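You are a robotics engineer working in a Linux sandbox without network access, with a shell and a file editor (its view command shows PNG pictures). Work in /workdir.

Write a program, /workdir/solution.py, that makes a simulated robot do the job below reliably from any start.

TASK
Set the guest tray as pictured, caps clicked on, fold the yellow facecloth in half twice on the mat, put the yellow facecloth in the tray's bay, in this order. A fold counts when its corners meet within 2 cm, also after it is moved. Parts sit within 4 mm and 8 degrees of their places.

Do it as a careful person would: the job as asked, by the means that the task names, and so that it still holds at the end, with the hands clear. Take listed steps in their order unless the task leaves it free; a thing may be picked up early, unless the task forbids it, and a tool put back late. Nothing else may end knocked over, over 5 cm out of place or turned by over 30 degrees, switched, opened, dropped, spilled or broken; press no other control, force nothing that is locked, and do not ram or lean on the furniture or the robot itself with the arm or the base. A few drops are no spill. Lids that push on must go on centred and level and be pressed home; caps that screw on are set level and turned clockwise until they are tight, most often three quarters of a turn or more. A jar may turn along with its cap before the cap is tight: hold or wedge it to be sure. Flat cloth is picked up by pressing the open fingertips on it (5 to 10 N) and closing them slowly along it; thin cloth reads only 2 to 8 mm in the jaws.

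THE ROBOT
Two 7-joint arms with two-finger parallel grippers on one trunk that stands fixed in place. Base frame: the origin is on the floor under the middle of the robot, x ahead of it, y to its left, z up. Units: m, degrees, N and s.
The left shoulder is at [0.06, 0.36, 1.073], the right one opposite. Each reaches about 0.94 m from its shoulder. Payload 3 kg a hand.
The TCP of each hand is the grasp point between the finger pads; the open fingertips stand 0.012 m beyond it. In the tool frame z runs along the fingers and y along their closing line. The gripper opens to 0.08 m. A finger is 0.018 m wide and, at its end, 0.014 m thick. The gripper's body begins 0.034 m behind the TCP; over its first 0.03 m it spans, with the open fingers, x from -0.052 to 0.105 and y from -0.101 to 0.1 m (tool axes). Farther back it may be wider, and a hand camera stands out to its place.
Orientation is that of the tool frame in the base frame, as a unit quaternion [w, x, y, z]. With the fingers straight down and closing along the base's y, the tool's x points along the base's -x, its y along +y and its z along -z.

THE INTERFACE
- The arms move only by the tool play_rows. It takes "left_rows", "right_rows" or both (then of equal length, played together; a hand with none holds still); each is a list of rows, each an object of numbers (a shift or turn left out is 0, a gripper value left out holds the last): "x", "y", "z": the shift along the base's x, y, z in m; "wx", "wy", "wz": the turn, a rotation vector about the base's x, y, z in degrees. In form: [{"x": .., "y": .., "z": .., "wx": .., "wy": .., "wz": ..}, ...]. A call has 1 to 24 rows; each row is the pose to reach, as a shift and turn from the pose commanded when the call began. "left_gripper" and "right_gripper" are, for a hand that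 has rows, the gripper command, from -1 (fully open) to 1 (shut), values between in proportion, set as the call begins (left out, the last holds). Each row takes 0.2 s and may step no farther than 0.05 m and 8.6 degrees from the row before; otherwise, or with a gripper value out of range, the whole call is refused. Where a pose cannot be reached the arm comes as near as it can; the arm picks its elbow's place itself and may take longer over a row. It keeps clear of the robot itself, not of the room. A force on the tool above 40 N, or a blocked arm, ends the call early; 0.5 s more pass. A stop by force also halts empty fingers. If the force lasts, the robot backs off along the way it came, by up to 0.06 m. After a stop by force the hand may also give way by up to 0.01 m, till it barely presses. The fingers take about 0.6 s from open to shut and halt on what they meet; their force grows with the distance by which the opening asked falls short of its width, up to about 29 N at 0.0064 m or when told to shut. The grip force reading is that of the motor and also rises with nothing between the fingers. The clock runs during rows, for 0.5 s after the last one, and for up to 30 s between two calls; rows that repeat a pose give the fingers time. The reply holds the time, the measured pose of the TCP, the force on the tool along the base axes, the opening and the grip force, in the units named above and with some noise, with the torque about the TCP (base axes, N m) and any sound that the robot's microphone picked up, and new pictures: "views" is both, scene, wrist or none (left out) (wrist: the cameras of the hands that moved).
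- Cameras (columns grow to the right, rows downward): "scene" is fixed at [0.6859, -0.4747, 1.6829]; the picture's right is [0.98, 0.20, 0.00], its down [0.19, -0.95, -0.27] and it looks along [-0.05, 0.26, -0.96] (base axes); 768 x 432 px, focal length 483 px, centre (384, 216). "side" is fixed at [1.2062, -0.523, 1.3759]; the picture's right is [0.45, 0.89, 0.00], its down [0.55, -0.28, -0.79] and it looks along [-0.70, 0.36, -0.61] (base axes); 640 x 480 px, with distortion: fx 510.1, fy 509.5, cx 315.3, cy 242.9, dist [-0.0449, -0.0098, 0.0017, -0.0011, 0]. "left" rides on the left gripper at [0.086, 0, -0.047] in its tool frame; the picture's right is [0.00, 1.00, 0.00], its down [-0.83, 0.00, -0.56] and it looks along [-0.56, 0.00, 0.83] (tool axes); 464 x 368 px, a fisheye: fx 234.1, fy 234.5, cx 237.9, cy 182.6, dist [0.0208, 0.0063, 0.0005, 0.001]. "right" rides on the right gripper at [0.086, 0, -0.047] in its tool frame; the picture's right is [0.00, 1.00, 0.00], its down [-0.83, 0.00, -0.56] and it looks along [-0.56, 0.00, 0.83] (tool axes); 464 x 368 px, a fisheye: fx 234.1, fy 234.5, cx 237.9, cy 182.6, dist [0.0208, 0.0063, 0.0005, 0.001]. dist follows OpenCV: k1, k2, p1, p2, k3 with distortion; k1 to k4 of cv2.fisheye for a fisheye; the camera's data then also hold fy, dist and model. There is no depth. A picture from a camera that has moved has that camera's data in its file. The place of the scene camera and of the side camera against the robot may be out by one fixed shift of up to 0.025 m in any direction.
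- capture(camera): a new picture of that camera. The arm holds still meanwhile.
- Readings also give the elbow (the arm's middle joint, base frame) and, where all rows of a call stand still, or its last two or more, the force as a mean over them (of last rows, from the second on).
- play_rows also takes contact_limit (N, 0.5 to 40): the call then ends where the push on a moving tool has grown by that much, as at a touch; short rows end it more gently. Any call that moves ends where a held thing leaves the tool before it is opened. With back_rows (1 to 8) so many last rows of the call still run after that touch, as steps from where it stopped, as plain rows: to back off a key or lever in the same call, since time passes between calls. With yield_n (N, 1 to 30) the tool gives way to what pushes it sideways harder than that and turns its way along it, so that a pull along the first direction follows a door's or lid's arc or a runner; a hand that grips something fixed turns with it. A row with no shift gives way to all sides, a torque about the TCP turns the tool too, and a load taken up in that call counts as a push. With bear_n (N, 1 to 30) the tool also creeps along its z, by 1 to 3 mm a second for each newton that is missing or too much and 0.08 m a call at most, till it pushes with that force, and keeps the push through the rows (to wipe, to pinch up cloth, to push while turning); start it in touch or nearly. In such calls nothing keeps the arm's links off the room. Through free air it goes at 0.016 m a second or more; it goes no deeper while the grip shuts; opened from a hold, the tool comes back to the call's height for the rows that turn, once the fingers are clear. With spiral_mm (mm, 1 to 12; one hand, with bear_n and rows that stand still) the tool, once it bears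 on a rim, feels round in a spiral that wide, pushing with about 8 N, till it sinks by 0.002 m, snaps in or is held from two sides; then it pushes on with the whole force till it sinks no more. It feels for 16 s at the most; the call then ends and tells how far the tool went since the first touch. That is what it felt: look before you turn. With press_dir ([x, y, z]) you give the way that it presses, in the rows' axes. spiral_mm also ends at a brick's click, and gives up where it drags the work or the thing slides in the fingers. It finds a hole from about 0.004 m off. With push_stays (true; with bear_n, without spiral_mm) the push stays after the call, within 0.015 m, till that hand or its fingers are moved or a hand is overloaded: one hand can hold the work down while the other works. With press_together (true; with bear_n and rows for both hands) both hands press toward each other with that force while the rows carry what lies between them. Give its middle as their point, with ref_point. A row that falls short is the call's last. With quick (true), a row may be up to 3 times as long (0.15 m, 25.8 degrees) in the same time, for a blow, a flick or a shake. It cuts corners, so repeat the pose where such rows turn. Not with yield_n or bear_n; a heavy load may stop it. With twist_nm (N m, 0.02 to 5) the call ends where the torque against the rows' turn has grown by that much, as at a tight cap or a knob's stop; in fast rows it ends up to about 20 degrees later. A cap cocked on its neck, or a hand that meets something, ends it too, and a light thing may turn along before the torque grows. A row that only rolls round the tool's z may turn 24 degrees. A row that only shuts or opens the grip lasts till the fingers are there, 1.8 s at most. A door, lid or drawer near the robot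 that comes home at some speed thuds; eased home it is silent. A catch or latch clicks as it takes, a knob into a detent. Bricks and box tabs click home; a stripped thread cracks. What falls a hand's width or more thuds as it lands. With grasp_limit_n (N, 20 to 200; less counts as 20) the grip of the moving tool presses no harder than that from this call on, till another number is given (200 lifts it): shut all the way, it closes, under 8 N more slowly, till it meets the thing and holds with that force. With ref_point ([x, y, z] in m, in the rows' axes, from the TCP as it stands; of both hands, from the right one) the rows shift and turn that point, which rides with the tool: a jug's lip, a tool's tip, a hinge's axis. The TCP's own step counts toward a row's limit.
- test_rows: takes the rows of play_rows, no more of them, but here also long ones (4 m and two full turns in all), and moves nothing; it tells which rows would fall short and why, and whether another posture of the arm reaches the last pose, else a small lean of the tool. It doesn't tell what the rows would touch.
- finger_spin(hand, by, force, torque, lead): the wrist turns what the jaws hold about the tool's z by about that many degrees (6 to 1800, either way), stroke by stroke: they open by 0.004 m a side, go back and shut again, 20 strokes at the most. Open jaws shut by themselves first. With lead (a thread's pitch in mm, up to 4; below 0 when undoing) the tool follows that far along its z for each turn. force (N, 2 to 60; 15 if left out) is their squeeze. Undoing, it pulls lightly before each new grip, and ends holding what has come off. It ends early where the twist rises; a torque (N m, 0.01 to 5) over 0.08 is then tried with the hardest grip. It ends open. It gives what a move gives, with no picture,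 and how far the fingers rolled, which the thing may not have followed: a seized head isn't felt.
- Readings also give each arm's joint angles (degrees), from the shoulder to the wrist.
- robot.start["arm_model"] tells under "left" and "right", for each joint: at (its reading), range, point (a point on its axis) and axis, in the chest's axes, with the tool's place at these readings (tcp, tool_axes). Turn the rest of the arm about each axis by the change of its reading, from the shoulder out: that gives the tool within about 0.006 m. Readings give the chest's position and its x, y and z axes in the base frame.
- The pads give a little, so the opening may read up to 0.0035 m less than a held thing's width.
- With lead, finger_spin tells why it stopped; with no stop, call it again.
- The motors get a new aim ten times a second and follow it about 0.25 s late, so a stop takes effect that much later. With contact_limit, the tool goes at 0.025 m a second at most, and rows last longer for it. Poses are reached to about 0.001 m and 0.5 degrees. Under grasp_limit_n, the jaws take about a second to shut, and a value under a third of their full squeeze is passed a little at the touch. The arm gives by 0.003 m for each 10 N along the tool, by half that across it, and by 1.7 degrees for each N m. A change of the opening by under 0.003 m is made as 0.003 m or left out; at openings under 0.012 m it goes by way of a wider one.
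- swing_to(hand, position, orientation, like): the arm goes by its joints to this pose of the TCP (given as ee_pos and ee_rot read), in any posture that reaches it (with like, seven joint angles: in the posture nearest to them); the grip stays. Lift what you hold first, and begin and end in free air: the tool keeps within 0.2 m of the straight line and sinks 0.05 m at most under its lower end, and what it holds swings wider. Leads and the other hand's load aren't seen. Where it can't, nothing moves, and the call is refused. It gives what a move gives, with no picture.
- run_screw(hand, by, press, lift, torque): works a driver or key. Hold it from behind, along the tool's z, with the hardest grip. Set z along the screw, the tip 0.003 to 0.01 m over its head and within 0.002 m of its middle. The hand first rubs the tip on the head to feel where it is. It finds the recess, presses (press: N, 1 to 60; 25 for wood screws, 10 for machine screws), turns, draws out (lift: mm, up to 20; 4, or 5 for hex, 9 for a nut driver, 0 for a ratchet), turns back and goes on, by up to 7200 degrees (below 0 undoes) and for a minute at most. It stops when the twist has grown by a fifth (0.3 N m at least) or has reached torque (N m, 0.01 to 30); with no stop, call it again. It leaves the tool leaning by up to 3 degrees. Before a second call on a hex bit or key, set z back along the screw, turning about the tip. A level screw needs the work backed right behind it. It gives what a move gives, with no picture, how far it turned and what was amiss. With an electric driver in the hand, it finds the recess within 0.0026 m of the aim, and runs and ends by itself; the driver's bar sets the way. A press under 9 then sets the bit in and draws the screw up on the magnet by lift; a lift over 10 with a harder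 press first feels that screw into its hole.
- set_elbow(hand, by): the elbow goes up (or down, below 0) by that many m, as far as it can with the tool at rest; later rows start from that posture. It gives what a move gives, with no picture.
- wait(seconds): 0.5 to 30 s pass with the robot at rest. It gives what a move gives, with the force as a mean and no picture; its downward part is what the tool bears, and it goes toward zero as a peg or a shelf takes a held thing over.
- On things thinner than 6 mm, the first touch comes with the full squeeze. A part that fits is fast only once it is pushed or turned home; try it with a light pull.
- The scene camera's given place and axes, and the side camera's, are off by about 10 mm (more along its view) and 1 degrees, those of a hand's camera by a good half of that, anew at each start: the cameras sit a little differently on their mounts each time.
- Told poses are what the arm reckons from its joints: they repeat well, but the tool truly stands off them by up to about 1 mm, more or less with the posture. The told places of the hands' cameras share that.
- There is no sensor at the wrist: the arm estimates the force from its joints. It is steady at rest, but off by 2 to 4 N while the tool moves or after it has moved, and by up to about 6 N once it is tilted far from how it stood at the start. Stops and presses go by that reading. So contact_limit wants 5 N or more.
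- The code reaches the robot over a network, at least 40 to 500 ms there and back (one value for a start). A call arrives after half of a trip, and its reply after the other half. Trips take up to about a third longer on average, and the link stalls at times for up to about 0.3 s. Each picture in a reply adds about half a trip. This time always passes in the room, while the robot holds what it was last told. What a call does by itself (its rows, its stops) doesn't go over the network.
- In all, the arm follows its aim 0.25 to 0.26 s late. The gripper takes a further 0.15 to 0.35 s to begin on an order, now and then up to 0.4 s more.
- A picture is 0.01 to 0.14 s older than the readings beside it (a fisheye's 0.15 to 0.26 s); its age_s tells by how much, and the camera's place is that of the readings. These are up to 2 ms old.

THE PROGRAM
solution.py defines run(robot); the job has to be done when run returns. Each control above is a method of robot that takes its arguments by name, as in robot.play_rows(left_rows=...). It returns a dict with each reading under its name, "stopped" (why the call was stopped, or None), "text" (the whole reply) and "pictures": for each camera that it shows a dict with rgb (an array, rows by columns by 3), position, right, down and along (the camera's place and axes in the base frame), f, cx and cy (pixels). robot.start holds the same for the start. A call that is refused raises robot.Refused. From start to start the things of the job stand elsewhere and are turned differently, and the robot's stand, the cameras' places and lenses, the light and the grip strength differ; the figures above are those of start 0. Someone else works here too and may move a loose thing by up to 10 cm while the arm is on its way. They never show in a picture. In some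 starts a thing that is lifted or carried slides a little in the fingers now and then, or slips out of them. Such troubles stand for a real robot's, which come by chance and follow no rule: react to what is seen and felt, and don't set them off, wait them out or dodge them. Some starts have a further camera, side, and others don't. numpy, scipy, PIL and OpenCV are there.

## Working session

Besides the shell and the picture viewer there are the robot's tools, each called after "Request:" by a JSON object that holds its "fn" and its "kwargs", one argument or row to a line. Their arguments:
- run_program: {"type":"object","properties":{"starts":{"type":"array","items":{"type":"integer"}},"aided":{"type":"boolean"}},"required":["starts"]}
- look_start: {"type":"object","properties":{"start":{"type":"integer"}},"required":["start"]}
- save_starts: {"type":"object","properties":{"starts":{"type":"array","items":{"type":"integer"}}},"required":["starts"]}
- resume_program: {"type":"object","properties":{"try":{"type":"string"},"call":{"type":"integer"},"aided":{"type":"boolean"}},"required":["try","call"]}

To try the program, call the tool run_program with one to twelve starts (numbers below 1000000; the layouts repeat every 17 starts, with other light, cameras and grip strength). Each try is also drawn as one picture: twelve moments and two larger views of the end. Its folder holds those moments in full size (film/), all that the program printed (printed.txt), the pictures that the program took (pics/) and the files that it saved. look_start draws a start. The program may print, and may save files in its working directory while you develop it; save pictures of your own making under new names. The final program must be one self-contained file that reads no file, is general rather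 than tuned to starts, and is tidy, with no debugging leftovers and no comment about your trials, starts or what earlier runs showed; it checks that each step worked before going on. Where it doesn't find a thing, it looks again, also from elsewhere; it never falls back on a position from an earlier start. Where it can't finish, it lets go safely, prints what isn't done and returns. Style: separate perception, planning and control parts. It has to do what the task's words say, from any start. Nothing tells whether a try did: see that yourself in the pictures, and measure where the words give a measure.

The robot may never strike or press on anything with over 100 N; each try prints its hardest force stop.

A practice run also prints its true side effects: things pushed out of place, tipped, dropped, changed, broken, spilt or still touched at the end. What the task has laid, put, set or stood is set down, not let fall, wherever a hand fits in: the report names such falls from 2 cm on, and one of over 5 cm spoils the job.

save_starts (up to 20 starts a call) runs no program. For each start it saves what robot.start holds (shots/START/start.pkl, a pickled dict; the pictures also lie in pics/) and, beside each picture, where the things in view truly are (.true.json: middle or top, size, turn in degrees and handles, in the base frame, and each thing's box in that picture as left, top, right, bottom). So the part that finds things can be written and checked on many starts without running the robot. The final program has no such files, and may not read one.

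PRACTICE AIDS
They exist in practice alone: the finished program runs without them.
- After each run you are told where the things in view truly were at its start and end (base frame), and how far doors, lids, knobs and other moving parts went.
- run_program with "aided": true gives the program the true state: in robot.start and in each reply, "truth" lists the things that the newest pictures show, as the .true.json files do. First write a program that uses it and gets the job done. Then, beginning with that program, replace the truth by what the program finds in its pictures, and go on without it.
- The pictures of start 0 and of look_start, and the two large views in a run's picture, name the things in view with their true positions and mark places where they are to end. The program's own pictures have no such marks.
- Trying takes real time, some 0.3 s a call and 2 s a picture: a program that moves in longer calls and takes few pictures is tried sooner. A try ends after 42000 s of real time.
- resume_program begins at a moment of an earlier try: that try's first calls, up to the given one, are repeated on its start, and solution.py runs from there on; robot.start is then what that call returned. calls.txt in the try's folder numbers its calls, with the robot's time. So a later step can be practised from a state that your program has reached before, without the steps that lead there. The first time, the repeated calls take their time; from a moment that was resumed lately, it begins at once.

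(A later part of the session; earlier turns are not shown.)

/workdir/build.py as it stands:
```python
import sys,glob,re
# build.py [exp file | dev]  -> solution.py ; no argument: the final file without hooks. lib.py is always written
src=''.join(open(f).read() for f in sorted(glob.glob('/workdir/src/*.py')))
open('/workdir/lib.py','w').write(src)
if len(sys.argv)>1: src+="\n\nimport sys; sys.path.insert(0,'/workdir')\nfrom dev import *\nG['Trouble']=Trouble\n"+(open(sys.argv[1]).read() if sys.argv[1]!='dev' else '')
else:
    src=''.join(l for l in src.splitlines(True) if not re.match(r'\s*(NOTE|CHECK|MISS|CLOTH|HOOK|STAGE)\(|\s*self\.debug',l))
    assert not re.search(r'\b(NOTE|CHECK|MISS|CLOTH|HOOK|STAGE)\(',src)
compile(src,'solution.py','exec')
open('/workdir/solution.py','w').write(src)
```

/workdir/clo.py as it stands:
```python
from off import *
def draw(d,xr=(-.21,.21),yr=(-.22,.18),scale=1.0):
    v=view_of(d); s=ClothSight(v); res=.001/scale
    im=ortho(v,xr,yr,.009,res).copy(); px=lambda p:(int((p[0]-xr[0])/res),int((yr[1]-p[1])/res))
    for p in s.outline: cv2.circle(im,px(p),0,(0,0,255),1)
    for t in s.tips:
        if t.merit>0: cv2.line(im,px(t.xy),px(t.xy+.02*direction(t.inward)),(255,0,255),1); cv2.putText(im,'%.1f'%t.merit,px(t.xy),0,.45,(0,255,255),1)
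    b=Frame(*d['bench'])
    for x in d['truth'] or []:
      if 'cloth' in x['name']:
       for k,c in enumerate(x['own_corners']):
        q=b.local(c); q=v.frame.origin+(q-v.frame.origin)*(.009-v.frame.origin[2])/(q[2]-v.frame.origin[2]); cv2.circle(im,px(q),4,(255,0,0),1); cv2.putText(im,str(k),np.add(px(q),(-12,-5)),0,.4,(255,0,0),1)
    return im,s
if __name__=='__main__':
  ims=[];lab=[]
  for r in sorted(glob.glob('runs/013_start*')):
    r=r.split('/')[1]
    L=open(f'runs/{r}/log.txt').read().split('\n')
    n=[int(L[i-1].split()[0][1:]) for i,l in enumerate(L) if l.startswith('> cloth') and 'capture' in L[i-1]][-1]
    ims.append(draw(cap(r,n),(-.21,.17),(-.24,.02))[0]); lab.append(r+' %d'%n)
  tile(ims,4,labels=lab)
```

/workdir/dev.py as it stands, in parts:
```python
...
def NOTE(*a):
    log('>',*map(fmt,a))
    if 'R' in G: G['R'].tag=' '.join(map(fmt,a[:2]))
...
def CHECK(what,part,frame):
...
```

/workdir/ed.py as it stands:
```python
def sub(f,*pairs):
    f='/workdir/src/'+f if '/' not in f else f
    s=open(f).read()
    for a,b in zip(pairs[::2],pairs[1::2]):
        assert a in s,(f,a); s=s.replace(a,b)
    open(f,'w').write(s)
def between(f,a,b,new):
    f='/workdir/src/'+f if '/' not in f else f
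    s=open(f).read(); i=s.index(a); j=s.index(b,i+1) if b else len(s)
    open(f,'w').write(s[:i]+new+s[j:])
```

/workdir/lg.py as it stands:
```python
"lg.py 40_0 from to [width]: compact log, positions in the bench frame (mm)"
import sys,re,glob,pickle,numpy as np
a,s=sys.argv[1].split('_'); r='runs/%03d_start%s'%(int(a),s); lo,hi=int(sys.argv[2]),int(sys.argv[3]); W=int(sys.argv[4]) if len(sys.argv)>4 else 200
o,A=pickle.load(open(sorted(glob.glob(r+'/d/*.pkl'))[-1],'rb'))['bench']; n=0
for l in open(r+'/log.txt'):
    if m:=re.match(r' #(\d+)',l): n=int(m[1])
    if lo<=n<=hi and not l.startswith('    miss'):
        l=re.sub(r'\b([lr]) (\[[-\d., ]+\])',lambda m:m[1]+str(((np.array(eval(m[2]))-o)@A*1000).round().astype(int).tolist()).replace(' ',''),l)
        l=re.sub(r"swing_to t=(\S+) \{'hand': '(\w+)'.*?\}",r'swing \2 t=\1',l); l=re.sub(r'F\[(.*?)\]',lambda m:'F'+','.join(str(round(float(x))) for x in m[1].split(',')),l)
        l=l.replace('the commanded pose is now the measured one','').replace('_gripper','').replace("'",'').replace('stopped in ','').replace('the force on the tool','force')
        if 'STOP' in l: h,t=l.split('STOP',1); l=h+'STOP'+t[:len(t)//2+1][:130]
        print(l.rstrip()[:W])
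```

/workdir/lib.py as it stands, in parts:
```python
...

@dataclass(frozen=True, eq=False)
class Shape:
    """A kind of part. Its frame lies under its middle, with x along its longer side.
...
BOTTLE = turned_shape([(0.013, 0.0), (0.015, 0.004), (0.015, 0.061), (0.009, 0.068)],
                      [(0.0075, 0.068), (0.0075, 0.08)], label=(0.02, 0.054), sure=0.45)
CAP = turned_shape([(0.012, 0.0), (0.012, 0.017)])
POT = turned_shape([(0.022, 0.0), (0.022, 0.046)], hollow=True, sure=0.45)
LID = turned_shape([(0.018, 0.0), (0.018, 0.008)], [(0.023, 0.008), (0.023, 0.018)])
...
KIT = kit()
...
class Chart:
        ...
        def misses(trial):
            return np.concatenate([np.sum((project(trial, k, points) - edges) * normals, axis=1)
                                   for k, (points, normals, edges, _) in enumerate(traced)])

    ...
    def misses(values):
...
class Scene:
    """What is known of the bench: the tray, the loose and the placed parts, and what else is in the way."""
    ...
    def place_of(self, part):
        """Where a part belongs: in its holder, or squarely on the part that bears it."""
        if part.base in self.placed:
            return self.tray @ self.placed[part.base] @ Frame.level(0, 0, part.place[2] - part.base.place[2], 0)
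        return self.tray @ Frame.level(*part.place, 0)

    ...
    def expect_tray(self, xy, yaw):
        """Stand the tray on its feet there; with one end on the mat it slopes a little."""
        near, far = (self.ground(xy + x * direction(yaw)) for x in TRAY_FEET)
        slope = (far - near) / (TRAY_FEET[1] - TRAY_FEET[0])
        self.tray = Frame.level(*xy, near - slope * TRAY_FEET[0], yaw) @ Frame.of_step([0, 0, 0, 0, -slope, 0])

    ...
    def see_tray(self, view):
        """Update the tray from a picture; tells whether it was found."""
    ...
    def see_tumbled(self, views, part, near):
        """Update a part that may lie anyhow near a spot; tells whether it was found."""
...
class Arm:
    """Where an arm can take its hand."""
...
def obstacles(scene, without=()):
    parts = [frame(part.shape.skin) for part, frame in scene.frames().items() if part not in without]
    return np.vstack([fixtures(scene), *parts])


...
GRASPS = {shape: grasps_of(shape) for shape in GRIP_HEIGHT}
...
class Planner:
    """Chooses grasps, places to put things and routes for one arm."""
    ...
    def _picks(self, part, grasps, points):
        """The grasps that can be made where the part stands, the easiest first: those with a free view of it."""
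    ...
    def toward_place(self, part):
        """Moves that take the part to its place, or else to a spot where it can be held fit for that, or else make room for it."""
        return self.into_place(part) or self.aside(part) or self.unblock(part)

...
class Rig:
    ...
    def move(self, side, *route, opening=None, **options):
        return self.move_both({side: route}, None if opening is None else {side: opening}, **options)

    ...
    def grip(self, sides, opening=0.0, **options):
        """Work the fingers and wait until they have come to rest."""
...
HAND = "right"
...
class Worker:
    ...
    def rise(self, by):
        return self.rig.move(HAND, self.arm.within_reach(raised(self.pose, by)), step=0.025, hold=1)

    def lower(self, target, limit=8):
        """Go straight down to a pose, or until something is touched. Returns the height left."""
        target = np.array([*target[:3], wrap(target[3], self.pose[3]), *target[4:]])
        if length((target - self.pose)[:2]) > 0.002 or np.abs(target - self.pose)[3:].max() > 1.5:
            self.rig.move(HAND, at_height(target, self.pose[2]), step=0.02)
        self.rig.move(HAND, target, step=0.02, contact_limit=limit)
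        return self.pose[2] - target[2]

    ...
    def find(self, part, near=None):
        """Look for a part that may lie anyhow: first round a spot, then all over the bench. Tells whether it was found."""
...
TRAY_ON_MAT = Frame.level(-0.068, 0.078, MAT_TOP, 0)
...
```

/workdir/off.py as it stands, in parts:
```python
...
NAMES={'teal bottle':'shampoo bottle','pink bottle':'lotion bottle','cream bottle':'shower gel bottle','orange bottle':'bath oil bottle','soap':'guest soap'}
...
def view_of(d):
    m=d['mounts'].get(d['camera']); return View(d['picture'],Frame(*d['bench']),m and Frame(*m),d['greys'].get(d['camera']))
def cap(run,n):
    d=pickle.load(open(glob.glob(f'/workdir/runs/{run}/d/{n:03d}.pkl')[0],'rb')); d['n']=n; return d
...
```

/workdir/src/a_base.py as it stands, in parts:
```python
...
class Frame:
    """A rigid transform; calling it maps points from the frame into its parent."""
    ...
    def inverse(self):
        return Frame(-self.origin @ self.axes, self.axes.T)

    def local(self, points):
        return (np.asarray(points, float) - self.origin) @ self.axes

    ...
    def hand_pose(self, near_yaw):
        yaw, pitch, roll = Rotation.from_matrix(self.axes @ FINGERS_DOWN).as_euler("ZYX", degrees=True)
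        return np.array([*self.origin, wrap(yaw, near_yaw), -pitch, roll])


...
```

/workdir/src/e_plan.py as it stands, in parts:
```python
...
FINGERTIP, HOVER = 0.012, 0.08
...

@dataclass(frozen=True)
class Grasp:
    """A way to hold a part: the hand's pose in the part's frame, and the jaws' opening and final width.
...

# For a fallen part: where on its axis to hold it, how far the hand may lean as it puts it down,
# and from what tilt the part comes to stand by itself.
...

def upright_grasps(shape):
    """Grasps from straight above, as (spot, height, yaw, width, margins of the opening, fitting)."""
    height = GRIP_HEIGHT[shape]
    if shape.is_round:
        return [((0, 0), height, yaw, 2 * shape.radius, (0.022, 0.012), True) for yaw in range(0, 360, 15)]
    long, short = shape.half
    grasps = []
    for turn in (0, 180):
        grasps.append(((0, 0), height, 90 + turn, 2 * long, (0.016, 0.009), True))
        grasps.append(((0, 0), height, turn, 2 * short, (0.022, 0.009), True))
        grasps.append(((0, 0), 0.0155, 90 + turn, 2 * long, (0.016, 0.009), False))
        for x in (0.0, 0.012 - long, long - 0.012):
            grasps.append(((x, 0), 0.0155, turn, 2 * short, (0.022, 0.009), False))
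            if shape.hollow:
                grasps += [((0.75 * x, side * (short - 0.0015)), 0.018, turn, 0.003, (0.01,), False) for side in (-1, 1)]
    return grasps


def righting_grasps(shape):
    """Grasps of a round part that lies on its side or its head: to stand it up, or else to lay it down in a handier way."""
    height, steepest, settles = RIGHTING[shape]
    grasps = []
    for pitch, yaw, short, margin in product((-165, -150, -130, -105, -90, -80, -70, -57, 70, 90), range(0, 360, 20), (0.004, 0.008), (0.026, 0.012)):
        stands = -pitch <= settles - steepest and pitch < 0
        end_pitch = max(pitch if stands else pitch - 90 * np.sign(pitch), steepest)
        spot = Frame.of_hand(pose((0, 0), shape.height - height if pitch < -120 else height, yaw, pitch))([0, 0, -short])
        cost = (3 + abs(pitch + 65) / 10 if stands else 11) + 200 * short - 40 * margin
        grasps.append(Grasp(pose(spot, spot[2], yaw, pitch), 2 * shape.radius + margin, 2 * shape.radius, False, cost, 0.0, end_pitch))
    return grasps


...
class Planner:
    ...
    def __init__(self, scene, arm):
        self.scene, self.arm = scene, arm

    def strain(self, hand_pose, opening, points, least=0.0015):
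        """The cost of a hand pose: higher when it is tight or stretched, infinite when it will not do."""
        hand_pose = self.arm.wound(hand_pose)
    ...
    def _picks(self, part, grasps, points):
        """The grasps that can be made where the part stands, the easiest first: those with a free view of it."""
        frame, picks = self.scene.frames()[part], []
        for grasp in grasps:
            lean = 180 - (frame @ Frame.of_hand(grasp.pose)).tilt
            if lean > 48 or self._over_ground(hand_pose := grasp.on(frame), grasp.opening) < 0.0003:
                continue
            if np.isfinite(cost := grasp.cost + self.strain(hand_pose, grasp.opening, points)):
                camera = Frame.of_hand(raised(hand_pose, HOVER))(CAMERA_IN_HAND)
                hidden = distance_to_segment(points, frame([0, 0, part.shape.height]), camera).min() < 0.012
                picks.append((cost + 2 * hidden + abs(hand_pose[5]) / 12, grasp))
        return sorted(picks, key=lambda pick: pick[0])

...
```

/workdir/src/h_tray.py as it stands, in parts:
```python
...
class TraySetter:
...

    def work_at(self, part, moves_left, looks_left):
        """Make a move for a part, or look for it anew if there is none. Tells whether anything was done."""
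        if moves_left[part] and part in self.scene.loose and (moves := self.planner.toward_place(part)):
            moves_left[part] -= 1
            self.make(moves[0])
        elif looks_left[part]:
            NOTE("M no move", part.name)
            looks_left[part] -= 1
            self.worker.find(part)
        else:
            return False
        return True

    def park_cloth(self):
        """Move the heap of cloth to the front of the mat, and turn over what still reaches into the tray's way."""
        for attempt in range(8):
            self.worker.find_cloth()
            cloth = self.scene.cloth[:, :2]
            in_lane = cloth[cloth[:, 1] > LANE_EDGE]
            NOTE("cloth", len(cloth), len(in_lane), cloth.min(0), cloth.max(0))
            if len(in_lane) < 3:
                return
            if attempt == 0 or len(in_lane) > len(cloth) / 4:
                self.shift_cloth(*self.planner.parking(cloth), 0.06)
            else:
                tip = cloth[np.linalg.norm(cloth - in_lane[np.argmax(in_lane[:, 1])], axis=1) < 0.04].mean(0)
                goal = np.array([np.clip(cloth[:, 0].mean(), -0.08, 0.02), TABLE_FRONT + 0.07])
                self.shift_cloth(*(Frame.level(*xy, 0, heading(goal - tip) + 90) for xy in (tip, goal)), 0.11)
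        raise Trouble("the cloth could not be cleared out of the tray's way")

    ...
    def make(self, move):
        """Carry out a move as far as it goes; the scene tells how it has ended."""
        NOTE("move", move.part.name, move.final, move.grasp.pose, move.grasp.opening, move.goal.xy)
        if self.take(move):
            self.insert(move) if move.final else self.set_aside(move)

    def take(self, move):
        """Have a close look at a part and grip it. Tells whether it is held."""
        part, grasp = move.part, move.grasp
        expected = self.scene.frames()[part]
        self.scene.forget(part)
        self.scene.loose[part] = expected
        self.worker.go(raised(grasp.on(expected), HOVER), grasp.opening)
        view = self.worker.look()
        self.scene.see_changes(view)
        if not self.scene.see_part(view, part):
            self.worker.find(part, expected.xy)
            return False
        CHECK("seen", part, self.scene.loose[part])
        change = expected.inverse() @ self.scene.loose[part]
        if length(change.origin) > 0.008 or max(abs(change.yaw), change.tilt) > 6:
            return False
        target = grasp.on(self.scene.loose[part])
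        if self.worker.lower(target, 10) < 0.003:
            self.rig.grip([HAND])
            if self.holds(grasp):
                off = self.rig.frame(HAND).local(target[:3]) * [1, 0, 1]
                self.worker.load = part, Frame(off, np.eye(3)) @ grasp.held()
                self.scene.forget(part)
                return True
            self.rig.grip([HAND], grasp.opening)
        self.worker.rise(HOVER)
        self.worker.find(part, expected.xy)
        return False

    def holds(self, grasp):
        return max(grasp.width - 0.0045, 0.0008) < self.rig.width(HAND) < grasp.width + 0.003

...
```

```bash
cd /workdir && python - <<'E'
from ed import *
sub('e_plan.py','''@dataclass(frozen=True)
class Grasp:''','''@dataclass(frozen=True, eq=False)
class Grasp:''',
'0.018, turn, 0.003, (0.01,), False)','0.0215, turn, 0.003, (0.014, 0.009), False)',
'range(0, 360, 20), (0.004, 0.008), (0.026, 0.012)):','range(0, 360, 20), (0.004, 0.008, 0.014), (0.026, 0.012)):',
'''        self.scene, self.arm = scene, arm

    def strain''','''        self.scene, self.arm = scene, arm
        self.misses = Counter()

    def strain''',
'picks.append((cost + 2 * hidden + abs(hand_pose[5]) / 12, grasp))','picks.append((cost + 2 * hidden + abs(hand_pose[5]) / 12 + 3 * self.misses[part, grasp], grasp))',
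'''the easiest first: those with a free view of it."""''','''the easiest first: with a free view of it, and not missed before."""''')
sub('h_tray.py','''        if self.worker.lower(target, 10) < 0.003:
            self.rig.grip([HAND])
            if self.holds(grasp):
                off''','''        if self.worker.lower(target, 10) < (0.003 if move.final else 0.005):
            self.rig.grip([HAND])
            if self.holds(grasp):
                off''',
'''        self.worker.rise(HOVER)
        self.worker.find(part, expected.xy)
''','''        self.planner.misses[part, grasp] += 1
        self.worker.rise(HOVER)
        self.worker.find(part, expected.xy)
''')
E
sed -n 1,30p src/a_base.py
```

```text
"""Set the guest tray, fold the facecloth twice on the mat and lay it in the tray's bay.

Everything is reckoned in the bench frame: its origin is on the table top under the middle
of the mat, x runs toward the tray, y toward the instruction board and z up. A hand's pose
is the vector (x, y, z, yaw, pitch, roll) in metres and degrees. At yaw 0 the jaws close
along y and the hand camera looks toward +x; pitch leans the fingers toward the yaw.
"""
from contextlib import suppress
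from dataclasses import dataclass
from functools import cached_property
from itertools import product

import cv2
import numpy as np
from scipy import ndimage, optimize
from scipy.spatial.transform import Rotation


# ======================================================================================
# Geometry
# ======================================================================================

FINGERS_DOWN = np.diag([-1.0, 1.0, -1.0])


class Trouble(Exception):
    """A step could not be done."""


def wrap(angle, near=0.0, period=360.0):
```

```bash
cd /workdir && sed -i 's/^from contextlib import suppress/from collections import Counter\nfrom contextlib import suppress/' src/a_base.py && python build.py dev && cat > smoke4.py <<'E'
from off import *
import time
lib.NOTE=print
P_={p.name:p for p in KIT}
D=[cap('041_start38',n) for n in (120,122,124)]; V=[view_of(d) for d in D]; bench=Frame(*D[0]['bench'])
s=Scene(); s.expect_tray(TRAY_ON_MAT.xy,0); print(s.see_tray(view_of(cap('041_start38',106))))
for p in KIT[:3]: s.placed[p]=s.tray.inverse()@s.place_of(p)
part=KIT[3]
print(s.see_tumbled(V,part,np.array([.14,.08])), s.loose[part].origin, s.loose[part].axes[:,2], s.tray.local(s.loose[part].origin)*1000)
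for t in D[1]['truth']:
    if t['name']==NAMES[part.name]: print(bench.local(t['centre'])*1000,t.get('tilt'), s.loose[part]([0,0,.04])*1000)
pl=Planner(s,Arm(np.array([-.355,-.246,.333])))
t0=time.time()
for nm,pts in (('all',obstacles(s,[part])),('nobottles',obstacles(s,KIT))):
    pk=pl._picks(part,GRASPS[BOTTLE],pts); print(nm,len(pk),[(round(c,1),(g.pose*[1e3,1e3,1e3,1,1,1]).round().tolist(),g.opening) for c,g in pk[:5]],time.time()-t0)
mv=pl.toward_place(part); print([(m.part.name,m.grasp.pose,m.goal.origin) for m in mv],time.time()-t0)
E
./py smoke4.py
```

```text
tray share 0.6718446601941748
True
M tumbled orange bottle 0.49 [0.17 0.08 0.03] 92
True [0.17 0.08 0.03] [-0.99  0.09 -0.04] [235.57   1.95  27.62]
[126.31  81.85  24.  ] 90 [126.93  82.43  25.88]
all 0 [] 0.1394498348236084
nobottles 1 [(np.float64(16.9), [-13.0, 5.0, 51.0, 160.0, -105.0, 0.0], 0.041999999999999996)] 0.2500019073486328
[('cream bottle', array([0.  , 0.  , 0.06, 0.  , 0.  , 0.  ]), array([ 0.2 , -0.08,  0.  ])), ('cream bottle', array([  0.  ,   0.  ,   0.06, 180.  ,   0.  ,   0.  ]), array([ 0.2 , -0.08,  0.  ])), ('cream bottle', array([0.  , 0.  , 0.06, 0.  , 0.  , 0.  ]), array([ 0.2 , -0.08,  0.  ])), ('cream bottle', array([ 0.  ,  0.  ,  0.06, 45.  ,  0.  ,  0.  ]), array([ 0.2 , -0.08,  0.  ]))] 0.8738691806793213
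```

```bash
cd /workdir && python - <<'E'
from ed import *
between('e_plan.py','# For a fallen part: where','def upright_grasps','''# For a fallen part: where on its axis to hold it (to stand it up, only at the first spot), how far the hand
# may lean as it puts it down, and from what tilt the part comes to stand by itself.
RIGHTING = {BOTTLE: ((0.055, 0.035, 0.018), -80, 10), POT: ((0.036, 0.016), -62, 28), CAP: ((0.0085,), -52, 38), LID: ((0.011,), -75, 45)}


''')
between('e_plan.py','    height, steepest, settles = RIGHTING[shape]','        end_pitch = max(','''    heights, steepest, settles = RIGHTING[shape]
    pitches, grasps = (-165, -150, -130, -105, -90, -80, -70, -57, 70, 90), []
    for height, pitch, yaw, short, margin in product(heights, pitches, range(0, 360, 20), (0.004, 0.008, 0.014), (0.026, 0.012)):
        stands = -pitch <= settles - steepest and pitch < 0 and height == heights[0]
''')
between('h_tray.py','    def work_at(','    def park_cloth','''    def work_at(self, part, moves_left, looks_left):
        """Make the moves that bring a part to its place, or look for it anew if there are none. Tells whether anything was done."""
        before = moves_left[part] + looks_left[part]
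        while moves_left[part] and part in self.scene.loose and (moves := self.planner.toward_place(part)):
            moves_left[part] -= 1
            self.make(moves[0])
        if looks_left[part] and moves_left[part] + looks_left[part] == before:
            NOTE("M no move", part.name)
            looks_left[part] -= 1
            self.worker.find(part)
        return moves_left[part] + looks_left[part] < before

''')
E
sed -n '/^def righting_grasps/,/^def grasps_of/p' src/e_plan.py; python build.py dev && ./py smoke4.py | cut -c1-600
```

```text
def righting_grasps(shape):
    """Grasps of a round part that lies on its side or its head: to stand it up, or else to lay it down in a handier way."""
    heights, steepest, settles = RIGHTING[shape]
    pitches, grasps = (-165, -150, -130, -105, -90, -80, -70, -57, 70, 90), []
    for height, pitch, yaw, short, margin in product(heights, pitches, range(0, 360, 20), (0.004, 0.008, 0.014), (0.026, 0.012)):
        stands = -pitch <= settles - steepest and pitch < 0 and height == heights[0]
        end_pitch = max(pitch if stands else pitch - 90 * np.sign(pitch), steepest)
        spot = Frame.of_hand(pose((0, 0), shape.height - height if pitch < -120 else height, yaw, pitch))([0, 0, -short])
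        cost = (3 + abs(pitch + 65) / 10 if stands else 11) + 200 * short - 40 * margin
        grasps.append(Grasp(pose(spot, spot[2], yaw, pitch), 2 * shape.radius + margin, 2 * shape.radius, False, cost, 0.0, end_pitch))
    return grasps


def grasps_of(shape):
tray share 0.6718446601941748
True
M tumbled orange bottle 0.49 [0.17 0.08 0.03] 92
True [0.17 0.08 0.03] [-0.99  0.09 -0.04] [235.57   1.95  27.62]
[126.31  81.85  24.  ] 90 [126.93  82.43  25.88]
all 1 [(np.float64(15.9), [-13.0, 5.0, 14.0, 160.0, -105.0, 0.0], 0.055999999999999994)] 0.40792369842529297
nobottles 11 [(np.float64(14.7), [-14.0, 0.0, 18.0, 180.0, -90.0, 0.0], 0.055999999999999994), (np.float64(14.8), [-14.0, 0.0, 18.0, 0.0, 90.0, 0.0], 0.055999999999999994), (np.float64(15.2), [-14.0, 0.0, 18.0, 180.0, -90.0, 0.0], 0.041999999999999996), (np.float64(15.3), [-14.0, 0.0, 18.0, 0.0, 90.0, 0.0], 0.041999999999999996), (np.float64(15.3), [-14.0, 0.0, 20.0, 180.0, -80.0, 0.0], 0.041999999999999996)] 0.7452042102813721
[('orange bottle', array([  -0.01,    0.  ,    0.01,  160.  , -105.  ,    0.  ]), array([0.25, 0.09, 0.01]))] 1.1425044536590576
```

```bash
cd /workdir && for s in 34 38 39 40 42 43 44 45 47 48 49 50; do echo "== $s"; python - $s <<'E'
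import re,sys
s=sys.argv[1]
L=open(f'/workdir/runs/041_start{s}/log.txt').read().splitlines()
last=0; tag=''
for l in L:
    if l.startswith('>') and not l.startswith('> P') and not l.startswith('> CHECK') and not l.startswith('> M'): tag=l[:50]
    m=re.search(r'stops so far: (\d+), the hardest at (\d+)',l)
    if m and int(m[1])>last:
        last=int(m[1]); print(' ',tag,'|',re.sub(r'STOP.*','',l)[:110],'hardest',m[2])
E
done
```

```text
== 34
  > tray error [0.3367 0.0018] 0.0147 |  #45 n=3 t=99.0 {'contact_limit': 14} r [0.2612, -0.0869, 0.7669] F[-0.2, -1.2, 2.9] w4.0 g42  hardest 43
  > tray error [-0.3404 -0.0031] -1.3101 |  #285 n=5 t=610.9 {'right_gripper': 1.0} r [0.2581, -0.086, 0.7644] F[-1.1, 1.2, 1.7] w4.0 g41  hardest 43
  > tray error [-0.3404 -0.0031] -1.3101 |  #286 n=1 t=611.7  r [0.2579, -0.0861, 0.7643] F[-1.6, 0.8, 0.2] w4.0 g41  hardest 43
  > CLOTH sight area 1.02 true [[114, -171, 6], [134 |  #348 n=8 t=763.7 {'right_gripper': 1.0, 'left_gripper': 1.0, 'bear_n': 8, 'grasp_limit_n': 29} l [0.5273, -0. hardest 50
== 38
  > tray stays 0.4970 [ 0.     -0.0008  0.    ] |  #102 n=3 t=220.9 {'contact_limit': 7} r [0.5379, 0.0125, 0.8042] F[-0.8, -0.2, -0.3] w29.1 g38  hardest 40
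  > rank 0 |  #380 n=8 t=844.5 {'left_gripper': 1.0, 'right_gripper': 1.0, 'bear_n': 8, 'grasp_limit_n': 29} l [0.2808, -0. hardest 40
== 39
  > rank 0 |  #326 n=8 t=736.0 {'left_gripper': 1.0, 'right_gripper': 1.0, 'bear_n': 8, 'grasp_limit_n': 29} l [0.2875, -0. hardest 40
  > rank 1 |  #831 n=12 t=1830.6 {'bear_n': 8} l [0.5062, -0.1921, 0.7585] F[1.5, 2.4, -0.2] w44.0 g0 r [0.3494, -0.3001, 0 hardest 40
  > rank 1 |  #832 n=8 t=1832.6 {'left_gripper': 1.0, 'right_gripper': 1.0, 'bear_n': 8, 'grasp_limit_n': 29} l [0.509, -0. hardest 40
  > pinched ('left', 0.0035, 0.0195) ('right', 0.0,  |  #834 n=4 t=1834.7 {'right_gripper': -0.5} r [0.3521, -0.2985, 0.7776] F[2.4, -0.3, 2.3] w60.0 g0  hardest 40
  > rank 1 |  #848 n=8 t=1867.6 {'left_gripper': 1.0, 'right_gripper': 1.0, 'bear_n': 8, 'grasp_limit_n': 29} l [0.5092, -0 hardest 40
  > pinched ('left', 0.005, 0.0185) ('right', 0.0065 |  #850 n=14 t=1873.0  l [0.6105, -0.1092, 1.0304] F[1.4, 4.2, -0.4] w4.5 g2 r [0.5932, -0.2796, 1.0327] F[0.9,  hardest 40
== 40
  > rank 0 |  #442 n=8 t=1000.1 {'left_gripper': 1.0, 'right_gripper': 1.0, 'bear_n': 8, 'grasp_limit_n': 29} l [0.4358, 0. hardest 40
  > rank 0 |  #465 n=8 t=1053.8 {'left_gripper': 1.0, 'right_gripper': 1.0, 'bear_n': 8, 'grasp_limit_n': 29} l [0.5429, -0 hardest 40
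== 42
  > rank 0 |  #732 n=8 t=1551.3 {'left_gripper': 1.0, 'right_gripper': 1.0, 'bear_n': 8, 'grasp_limit_n': 29} l [0.4864, -0 hardest 40
  > rank 0 |  #813 n=8 t=1730.7 {'left_gripper': 1.0, 'right_gripper': 1.0, 'bear_n': 8, 'grasp_limit_n': 29} l [0.3137, 0. hardest 46
  > rank 0 |  #858 n=8 t=1833.2 {'left_gripper': 1.0, 'right_gripper': 1.0, 'bear_n': 8, 'grasp_limit_n': 29} l [0.2915, 0. hardest 63
  > rank 0 |  #1147 n=8 t=2400.8 {'left_gripper': 1.0, 'right_gripper': 1.0, 'bear_n': 8, 'grasp_limit_n': 29} l [0.5055, - hardest 63
  > rank 0 |  #1263 n=12 t=2647.2 {'bear_n': 8} l [0.3242, 0.0163, 0.7583] F[0.2, 1.3, -1.5] w44.3 g0 r [0.3967, -0.1583, 0 hardest 63
  > rank 1 |  #1305 n=8 t=2745.9 {'left_gripper': 1.0, 'right_gripper': 1.0, 'bear_n': 8, 'grasp_limit_n': 29} l [0.4972, - hardest 63
  > CLOTH sight area 1.01 true [[137, 86, 6], [107,  |  #1324 n=8 t=2782.5 {'right_gripper': 1.0, 'left_gripper': 1.0, 'bear_n': 8, 'grasp_limit_n': 29} l [0.5314, 0 hardest 63
== 43
== 44
== 45
== 47
== 48
  > tray stays 0.4454 [-0.0002 -0.0012  0.    ] |  #104 n=3 t=209.6 {'contact_limit': 7} r [0.5383, 0.0138, 0.8042] F[-1.4, 0.1, 2.0] w29.3 g32  hardest 40
  > move soap dish False [  0.0173   0.0235   0.018  |  #210 n=2 t=441.0 {'contact_limit': 7} r [0.6123, -0.2155, 0.7586] F[0.5, -0.1, 0.6] w2.7 g32  hardest 40
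== 49
  > rank 0 |  #1164 n=8 t=2535.3 {'left_gripper': 1.0, 'right_gripper': 1.0, 'bear_n': 8, 'grasp_limit_n': 29} l [0.4598, - hardest 55
== 50
  > rank 0 |  #503 n=8 t=1205.9 {'left_gripper': 1.0, 'right_gripper': 1.0, 'bear_n': 8, 'grasp_limit_n': 29} l [0.5143, 0. hardest 49
```

```bash
cd /workdir && cat looks.py st.py; cat exp/study.py; cat dev.py
```

```text
"looks.py RUN[_starts] [scale] : montage of cloth looks"
from clo import *
a=sys.argv[1].split('_'); sc=float(sys.argv[2]) if len(sys.argv)>2 else .6
tagp=sys.argv[3] if len(sys.argv)>3 else 'look'
runs=sorted(glob.glob(f'runs/{int(a[0]):03d}_start*')); 
if len(a)>1: runs=[f'runs/{int(a[0]):03d}_start{k}' for k in a[1].split(',')]
ims=[];lab=[];cols=int(1560/(420*sc))
for r in runs:
    r=r.split('/')[1]; L=open(f'runs/{r}/log.txt').read().split('\n')
    for d in load(r):
        if not d['tag'].startswith(tuple(tagp.split(','))): continue
        im,s=draw(d,scale=sc)
        i=[k for k,l in enumerate(L) if l.startswith(' #%d '%d['n'])][0]
        for l in L[i+1:i+5]:
            if l.startswith('> grip'):
                for side,p in eval('['+l[7:].replace(') (','),(')+']'):
                    c=np.array([(p[0]+.21),(.18-p[1])])*1000*sc; e=direction(p[3]+90)*[1,-1]*20*sc
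                    cv2.line(im,tuple((c-e).astype(int)),tuple((c+e).astype(int)),(0,0,0) if side=='left' else (0,80,255),2)
        ims.append(im); lab.append(r.split('start')[1]+' '+d['tag']+' %.2f'%(s.area/.0625))
    while len(ims)%cols and len(runs)>1 and len(ims)%cols>cols-2: ims.append(ims[0]*0); lab.append('')
tile(ims,cols,labels=lab)
"st.py RUN: table of the cloth study"
import sys,glob,json,numpy as np
def rounds(n):
    out=[]
    for r in sorted(glob.glob(f'/workdir/runs/{n:03d}_start*')):
        for l in open(r+'/log.txt'):
            if l.startswith('> P '):
                d=json.loads(l[4:]); d['C']=np.array(d['C'])
                if d['k']=='par':
                    C=d['C']; c=C.mean(0); q=lambda sx,sy:int(np.argmax((C-c)[:,:2]@[sx,sy]))
                    out.append(dict(run=r.split('/')[-1],order=[q(-1,-1),q(1,-1),q(1,1),q(-1,1)]))
                d['C']=d['C'][out[-1]['order']]; out[-1][d['k']]=d
    return out
def uv(R,k,way=None):
    D=R[k]['C'][1:,:2]-R[k]['C'][0,:2]; w=np.radians(way if way is not None else -90 if k[:2] in('F1','F2') or k=='F3p' else 180)
    return D@[np.cos(w),np.sin(w)],D@[-np.sin(w),np.cos(w)]
def mx(R,k): C=R[k]['C'][:,:2]; return np.linalg.norm(C[:,None]-C,axis=2).max()
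def f1(R,k='F1'): C=R[k]['C']; return np.r_[C[0,:2]-C[1,:2],C[3,:2]-C[2,:2]]
I=lambda a:','.join('%d'%round(x) for x in a)
if __name__=='__main__':
    for R in rounds(int(sys.argv[1])):
        p=R['par']; s=R['run'][9:]+' '+' '.join('%s%g'%(k[:2],round(v*(1000 if abs(v)<.2 else 100 if v<1 else 1))) for k,v in p.items() if k not in'knC')
        if 'F1' in R: s+=' |1 '+I(f1(R))+'X'*(not R['F1']['ok'])
        if 'F2p' in R: s+=' w%.0f'%(1000*R['F2p']['w'][0])
        for k in('F2','F3','F4'):
            if k=='F3' and 'F3p' in R: s+=' w%.0f'%(1000*R['F3p']['w'][0])
            if k in R: s+=' |%s '%k[1]+('%s/%s'%(I(uv(R,k)[0]),I(uv(R,k)[1])))*(k!='F4')+'=%d'%mx(R,k)+'X'*(not R[k]['ok'])
        print(s)
import json,dataclasses,traceback
def corners(): return G['rig'].bench.local(G['R'].truth['yellow facecloth']['own_corners'])
def rec(k,**kw): log('> P',json.dumps(dict(k=k,n=G['R'].n,C=np.round(corners()*1000,1).tolist(),**kw)))
def do_fold(self,sight,fold,k):
    plan=self.planner.folding(sight,fold)
    if plan is None or not self.can(*plan): NOTE('no fold plan',plan is None); return None
    poses,arc=plan; rec(k+'a',pose=poses['right'].round(4).tolist(),end=arc[-1]['right'].round(4).tolist())
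    ok=self.pinch(poses,fold.nip); rec(k+'p',w=[self.rig.width(s) for s in poses],z=self.worker.pose[2])
    ok=ok and self.holds(poses) and not self.follow(arc,step=.02,hold=1); rec(k+'c',w=[self.rig.width(s) for s in poses])
    self.release(poses,fold.way if ok else None)
    return see(self,fold,fold.way,sight.edges(fold.way)[1].mean(0),MAT_TOP,k)
def see(self,fold,way,edge,ground,k):
    surface=ground+fold.layers*CLOTH_THICKNESS; z=(ground+2*surface)/3
    NOTE('back',k[1]); behind=self.look(edge-.12*direction(way),.27,way+180,z); nb=G['R'].n
    NOTE('folded',k[1]); sight=self.look(edge+.02*direction(way),.27,way+180,z); nf=G['R'].n
    ok=bool(sight.is_folded(fold,way)); fl=[]
    if ok: fl=[[f.top,f.whole] for f in [sight.flap(way,way+t,behind) for t in fold.sides]+[sight.flap(way-90,way,sight)]*(fold.layers==4)]
    no=None
    if ok and fold.layers==4:
        c=sight.edges(way)[1][1]; NOTE('oblique',k[1])
        self.worker.go(pose(c-.005*direction(way)+.022*direction(way+90),surface+.045,way+180),FULL_OPENING); self.worker.look(); no=G['R'].n
    rec(k,ok=ok,fl=np.round(np.array(fl)*1000).tolist(),pics=[nb,nf,no],way=way,ground=ground)
    return sight if ok else None
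def one_round(self,rng):
    global TOW_LAG
    op=rng.choice([.044,.054]); P=dict(skew=rng.uniform(.006,.016),tilt=int(rng.choice([9,13])),op=op,share=rng.uniform(.45,.75),lag=rng.choice([.03,.06,.09,.12]))
    TOW_LAG=P['lag']; NOTE('round'); sight=self.spread(); rec('par',**P)
    F1=dataclasses.replace(FIRST_FOLD,skew=P['skew'])
    F2=dataclasses.replace(SECOND_FOLD,hands=(('right',P['share']),),nip=Nip(2,op,op/2-.010,12,P['tilt']*.044/op,op/2),lead=.04+(op-.044))
    sight=do_fold(self,sight,F1,'F1')
    sight=sight and do_fold(self,sight,F2,'F2')
    if not sight: return
    plan=self.planner.stowing(sight)
    if plan is None or not self.can(*plan): NOTE('no stow plan',plan is None); return
    poses,st=plan
    ok=self.pinch(poses,FOUR_LAYERS); rec('F3p',w=[self.rig.width('right')])
    ok=ok and self.holds(poses) and not self.follow(st[:6],step=.015); rec('F3b',w=[self.rig.width('right')])
    ok=ok and not self.follow(st[6:],step=.015); rec('F3c',w=[self.rig.width('right')])
    self.release(poses); tray=self.scene.tray; way=tray.yaw+180; edge=tray([-.06,.01,0])[:2]
    if see(self,F2,way,edge,TRAY_FLOOR,'F3'):
        C=corners(); C=C[np.argsort(C[:,2])][:,:2]; shift=C[:2].mean(0)-C[2:].mean(0)
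        if .006<length(shift)<.04:
            self.slide(C[3]+[.036,-.036]-shift/2,shift,TRAY_FLOOR+.024); rec('S',shift=(shift*1000).round(1).tolist())
            see(self,F2,way,edge,TRAY_FLOOR,'F4')
def study(self):
    rng=np.random.default_rng(int(abs(self.rig.bench.origin[0])*1e7)); t0=time.time()
    for _ in range(7):
        if time.time()-t0>75*60: break
        try: one_round(self,rng)
        except Trouble: raise
        except Exception: log('> M CRASH',traceback.format_exc()[-900:]); return
Folder.fold_and_stow=study
"development hooks: logging wrapper round the robot"
import pickle,numpy as np,time,os
def log(*a):
    with open('log.txt','a') as f: print(*a,file=f)
class Rec:
    def __init__(s,robot):
        s._r=robot; s.start=robot.start; s.Refused=robot.Refused; s.n=0; s.truth={}; s.caps=[]; s.tag=''; s.last=robot.start; s._note(robot.start)
    def _note(s,r):
        t=r.get('truth')
        if t:
            caps=[x for x in t if x['name']=='bottle cap']
            if caps: s.caps=caps
            for x in t: s.truth[x['name']]=x
    def __getattr__(s,name):
        f=getattr(s._r,name)
        def call(**k):
            try: r=f(**k)
            except s.Refused as e: log(' REFUSED',name,e); raise
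            s.n+=1; s._note(r)
            opt={a:b for a,b in k.items() if not a.endswith('_rows')}
            if name=='test_rows': log(' #%d test'%s.n,r['text'][:150].replace('\n',' '))
            elif name=='capture':
                log(' #%d capture'%s.n,k['camera'],s.tag)
                os.makedirs('d',exist_ok=True)
                pickle.dump(dict(picture=r['pictures'][k['camera']],camera=k['camera'],truth=r.get('truth'),tag=s.tag,bench=G.get('rig') and (G['rig'].bench.origin,G['rig'].bench.axes),mounts=G.get('rig') and {a:(m.origin,m.axes) for a,m in G['rig'].mounts.items()},greys=G.get('rig') and dict(G['rig'].greys),reading={a:b for a,b in s.last.items() if a not in('pictures','text','truth')}),open('d/%03d.pkl'%s.n,'wb'))
            else:
                s.last=r
                sides=[h for h in('left','right') if h+'_rows' in k or k.get('hand')==h] or ['right']
                extra=[l for l in r['text'].split('\n') if not l.startswith(('left_','right_','clock','chest','right joints','left joints'))]
                log(' #%d %s t=%.1f'%(s.n,name if name!='play_rows' else 'n=%d'%len(k[sides[0]+'_rows']),r['clock']),{a:(round(b,3) if isinstance(b,float) else b) for a,b in opt.items()} or '',*['%s %s F%s w%.1f g%.0f'%(h[0],r[h+'_ee_pos'],r[h+'_force'],1000*r[h+'_gripper_width'],r[h+'_finger_force']) for h in sides],'STOP '+str(r['stopped']) if r['stopped'] else '',' | '.join(extra)[:300])
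                if G.get('trace') and 'yellow facecloth' in s.truth:
                    C=G['rig'].bench.local(s.truth['yellow facecloth']['own_corners'])[G['trace']]*1000; log('    = corners',C[0].round().astype(int).tolist(),(C[1:]-C[0]).round().astype(int).tolist())
            return r
        return call

G={}
def HOOK(rig): rig.robot=G['R']=Rec(rig.robot); G['rig']=rig
def STAGE(name):
    log('> STAGE',name)
    if G.get('stop')==name: raise G['Trouble']('dev stop')
def fmt(a):
    if isinstance(a,np.ndarray): return np.array2string(a,precision=4,suppress_small=True,max_line_width=300)
    if isinstance(a,(float,np.floating)): return '%.4f'%a
    return str(a)
def NOTE(*a):
    log('>',*map(fmt,a))
    if 'R' in G: G['R'].tag=' '.join(map(fmt,a[:2]))
TN={'teal bottle':'shampoo bottle','pink bottle':'lotion bottle','cream bottle':'shower gel bottle','orange bottle':'bath oil bottle','soap':'guest soap'}
def CHECK(what,part,frame):
    R=G['R']; b=G['rig'].bench
    if not R.truth: log('>',what,part.name if part else '',fmt(frame.origin)); return
    if part is None:
        t=R.truth["tray's bay"]; e=frame([0,0,.008])-b.local(t['top'])
    elif what=='place':
        log('> CHECK place',part.name,'at',np.round(frame.origin*1000,1)); return
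    else:
        c=frame([0,0,part.shape.height/2])
        t=min(R.caps,key=lambda x:np.linalg.norm(b.local(x['centre'])-c)) if part.name.endswith('cap') else R.truth[TN.get(part.name,part.name)]
        e=c-b.local(t['centre'])
    log('> CHECK',what,part.name if part else '','err mm',np.round(e*1000,1),'yaw %.1f'%((frame.yaw+b.yaw-t['yaw']+90)%180-90),'tilt est %.1f true'%np.degrees(np.arccos(min(1,frame.axes[2,2]))),t.get('tilt'))

def MISS(side,d,r): log('    miss',side[0],np.round(d*1000,1),np.round(r,1))
def CLOTH(what,sight=None):
    R=G['R']; b=G['rig'].bench; t=R.truth.get('yellow facecloth')
    s='> CLOTH '+what+(' area %.2f'%(sight.area/.0625) if sight else '')
    if t: s+=' true %s open %s'%(np.round(b.local(t['own_corners'])*1000).astype(int).tolist(),t['lies_open'])
    log(s)
```

```bash
cd /workdir && for a in 34:348 38:380 39:326 39:831 39:848 40:442 40:465 42:732 42:813 42:858 42:1147 42:1263 42:1305 42:1324 49:1164 50:503; do s=${a%:*}; n=${a#*:}; python lg.py 41_$s $((n-1)) $n 330 | grep "^ #" | sed 's/{[^}]*}//; s/t=[0-9.]* //; s/stops so far.*//' | cut -c1-210; done; python looks.py 41_48 0.5
```

```text
 #347 n=7  l[115,64,18] F0,3,6 w44.2 g2 r[98,-145,19] F-2,0,8 w46.5 g1  
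 #348 n=8  l[112,63,19] F2,0,1 w5.0 g16 r[96,-145,20] F1,0,1 w4.6 g34 STOP row 1 (right hand): force passed its limit at 50 N (the readings are from after the stop);  
 #379 n=12  l[-134,99,15] F1,5,10 w44.1 g0 r[1,-70,21] F-1,-2,8 w43.8 g0  
 #380 n=8  l[-135,99,16] F2,0,0 w20.7 g0 r[3,-69,22] F0,0,3 w9.6 g21 STOP row 1 (left hand): force passed its limit at 40 N (the readings are from after the stop);  
 #325 n=12  l[-129,98,15] F-2,6,7 w43.5 g0 r[35,-72,20] F0,0,4 w43.5 g0
 #326 n=8  l[-129,97,15] F-1,0,-2 w33.5 g0 r[35,-72,21] F0,2,3 w4.7 g27 STOP row 1 (left hand): force passed its limit at 40 N (the readings are from after the stop);  
 #830 n=3  l[85,-29,45] F0,2,-2 w44.2 g0 r[-64,-135,45] F3,1,2 w44.0 g0  
 #831 n=12  l[90,-27,18] F2,2,0 w44.0 g0 r[-66,-136,37] F2,0,3 w44.0 g0 STOP row 10 (right hand): the arm was blocked (forearm on the other arm);  the right forearm leant on something, up to 41 N | hardest
 #847 n=12  l[93,-12,20] F-3,0,6 w44.5 g0 r[-68,-137,30] F4,1,4 w44.0 g0  the right forearm leant on something, up to 35 N | hardest press of base, trunk or arm so far: 41 N | 
 #848 n=8  l[93,-11,19] F-2,2,-1 w22.7 g0 r[-68,-138,30] F2,2,2 w24.0 g0 STOP row 1 (right hand): the arm was blocked (forearm on the other arm);  the right forearm leant on something, up to 39 N | hardest p
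 #441 n=12  l[-120,85,16] F-1,2,12 w43.8 g0 r[109,14,21] F1,0,0 w44.0 g0
 #442 n=8  l[-120,84,16] F3,-1,1 w3.6 g32 r[108,14,19] F0,1,2 w3.0 g32 STOP row 1 (left hand): force passed its limit at 40 N (the readings are from after the stop);  
 #464 n=12  l[90,26,19] F-2,-2,4 w44.2 g0 r[10,-182,17] F5,-3,8 w42.8 g0  the right forearm leant on something, up to 35 N | hardest press of base, trunk or arm so far: 33 N | 
 #465 n=8  l[89,26,20] F0,-1,1 w4.2 g32 r[8,-181,17] F1,1,1 w5.8 g8 STOP row 1 (right hand): the arm was blocked (forearm on the other arm);  the right forearm leant on something, up to 40 N | hardest p
 #731 n=12  l[72,63,15] F1,4,8 w44.0 g0 r[-63,-78,22] F-1,-1,1 w43.7 g0
 #732 n=8  l[72,63,15] F1,1,0 w5.3 g22 r[-63,-77,20] F0,-2,0 w23.9 g1 STOP row 1 (left hand): force passed its limit at 40 N (the readings are from after the stop);  
 #812 n=12  l[-101,66,15] F2,2,8 w44.0 g0 r[96,-17,28] F2,0,5 w44.0 g0  
 #813 n=8  l[-101,66,16] F3,0,1 w5.3 g23 r[95,-17,27] F2,0,1 w8.1 g0 STOP row 1 (left hand): force passed its limit at 46 N (the readings are from after the stop);  
 #857 n=12  l[-123,77,15] F1,4,11 w44.3 g0 r[99,35,18] F-3,-2,7 w44.3 g1  
 #858 n=8  l[-123,79,16] F2,-1,0 w30.7 g2 r[99,34,19] F0,-1,0 w25.7 g1 STOP row 1 (left hand): force passed its limit at 63 N (the readings are from after the stop);  
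 #1146 n=12  l[91,34,19] F1,0,6 w43.7 g0 r[-72,-67,17] F-2,1,2 w44.3 g1  
 #1147 n=8  l[91,33,20] F1,-2,4 w17.4 g5 r[-71,-67,16] F0,-1,-1 w14.6 g2 STOP row 1 (right hand): force passed its limit at 40 N (the readings are from after the stop);  
 #1262 n=3  l[-97,77,45] F3,2,-1 w44.3 g0 r[-16,-92,43] F0,1,0 w44.0 g0  
 #1263 n=12  l[-90,81,18] F0,1,-2 w44.3 g0 r[-18,-94,19] F0,1,5 w44.0 g0 STOP row 12 (left hand): the arm was blocked (hand on the other arm);  the left wrist leant on something, up to 45 N | hardest press o
 #1304 n=12  l[82,-12,18] F0,4,10 w44.3 g2 r[-93,-130,16] F0,0,0 w44.0 g0  hardest press of base, trunk or arm so far: 43 N | 
 #1305 n=8  l[82,-13,19] F0,2,0 w5.6 g3 r[-93,-130,15] F-2,0,1 w4.0 g22 STOP row 1 (right hand): force passed its limit at 40 N (the readings are from after the stop);  hardest press of base, trunk or arm s
 #1323 n=7  l[118,66,18] F1,3,5 w43.7 g0 r[92,-143,19] F-2,0,8 w44.0 g0  hardest press of base, trunk or arm so far: 43 N | 
 #1324 n=8  l[117,66,20] F2,2,2 w5.3 g11 r[92,-143,20] F-2,-1,1 w13.9 g0 STOP row 1 (left hand): force passed its limit at 50 N (the readings are from after the stop);  hardest press of base, trunk or arm so
 #1163 n=12  l[45,27,19] F1,1,5 w44.5 g0 r[-60,-162,19] F1,2,8 w43.9 g0
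 #1164 n=8  l[45,26,20] F3,0,3 w4.4 g25 r[-63,-161,20] F-2,3,2 w7.5 g1 STOP row 1 (right hand): force passed its limit at 55 N (the readings are from after the stop);  
 #502 n=12  l[-101,78,15] F-1,3,9 w44.2 g0 r[25,-108,20] F-2,-2,8 w43.7 g0
 #503 n=8  l[-101,77,15] F1,1,-1 w16.6 g0 r[26,-107,21] F1,0,2 w21.1 g1 STOP row 1 (left hand): force passed its limit at 49 N (the readings are from after the stop);  
```

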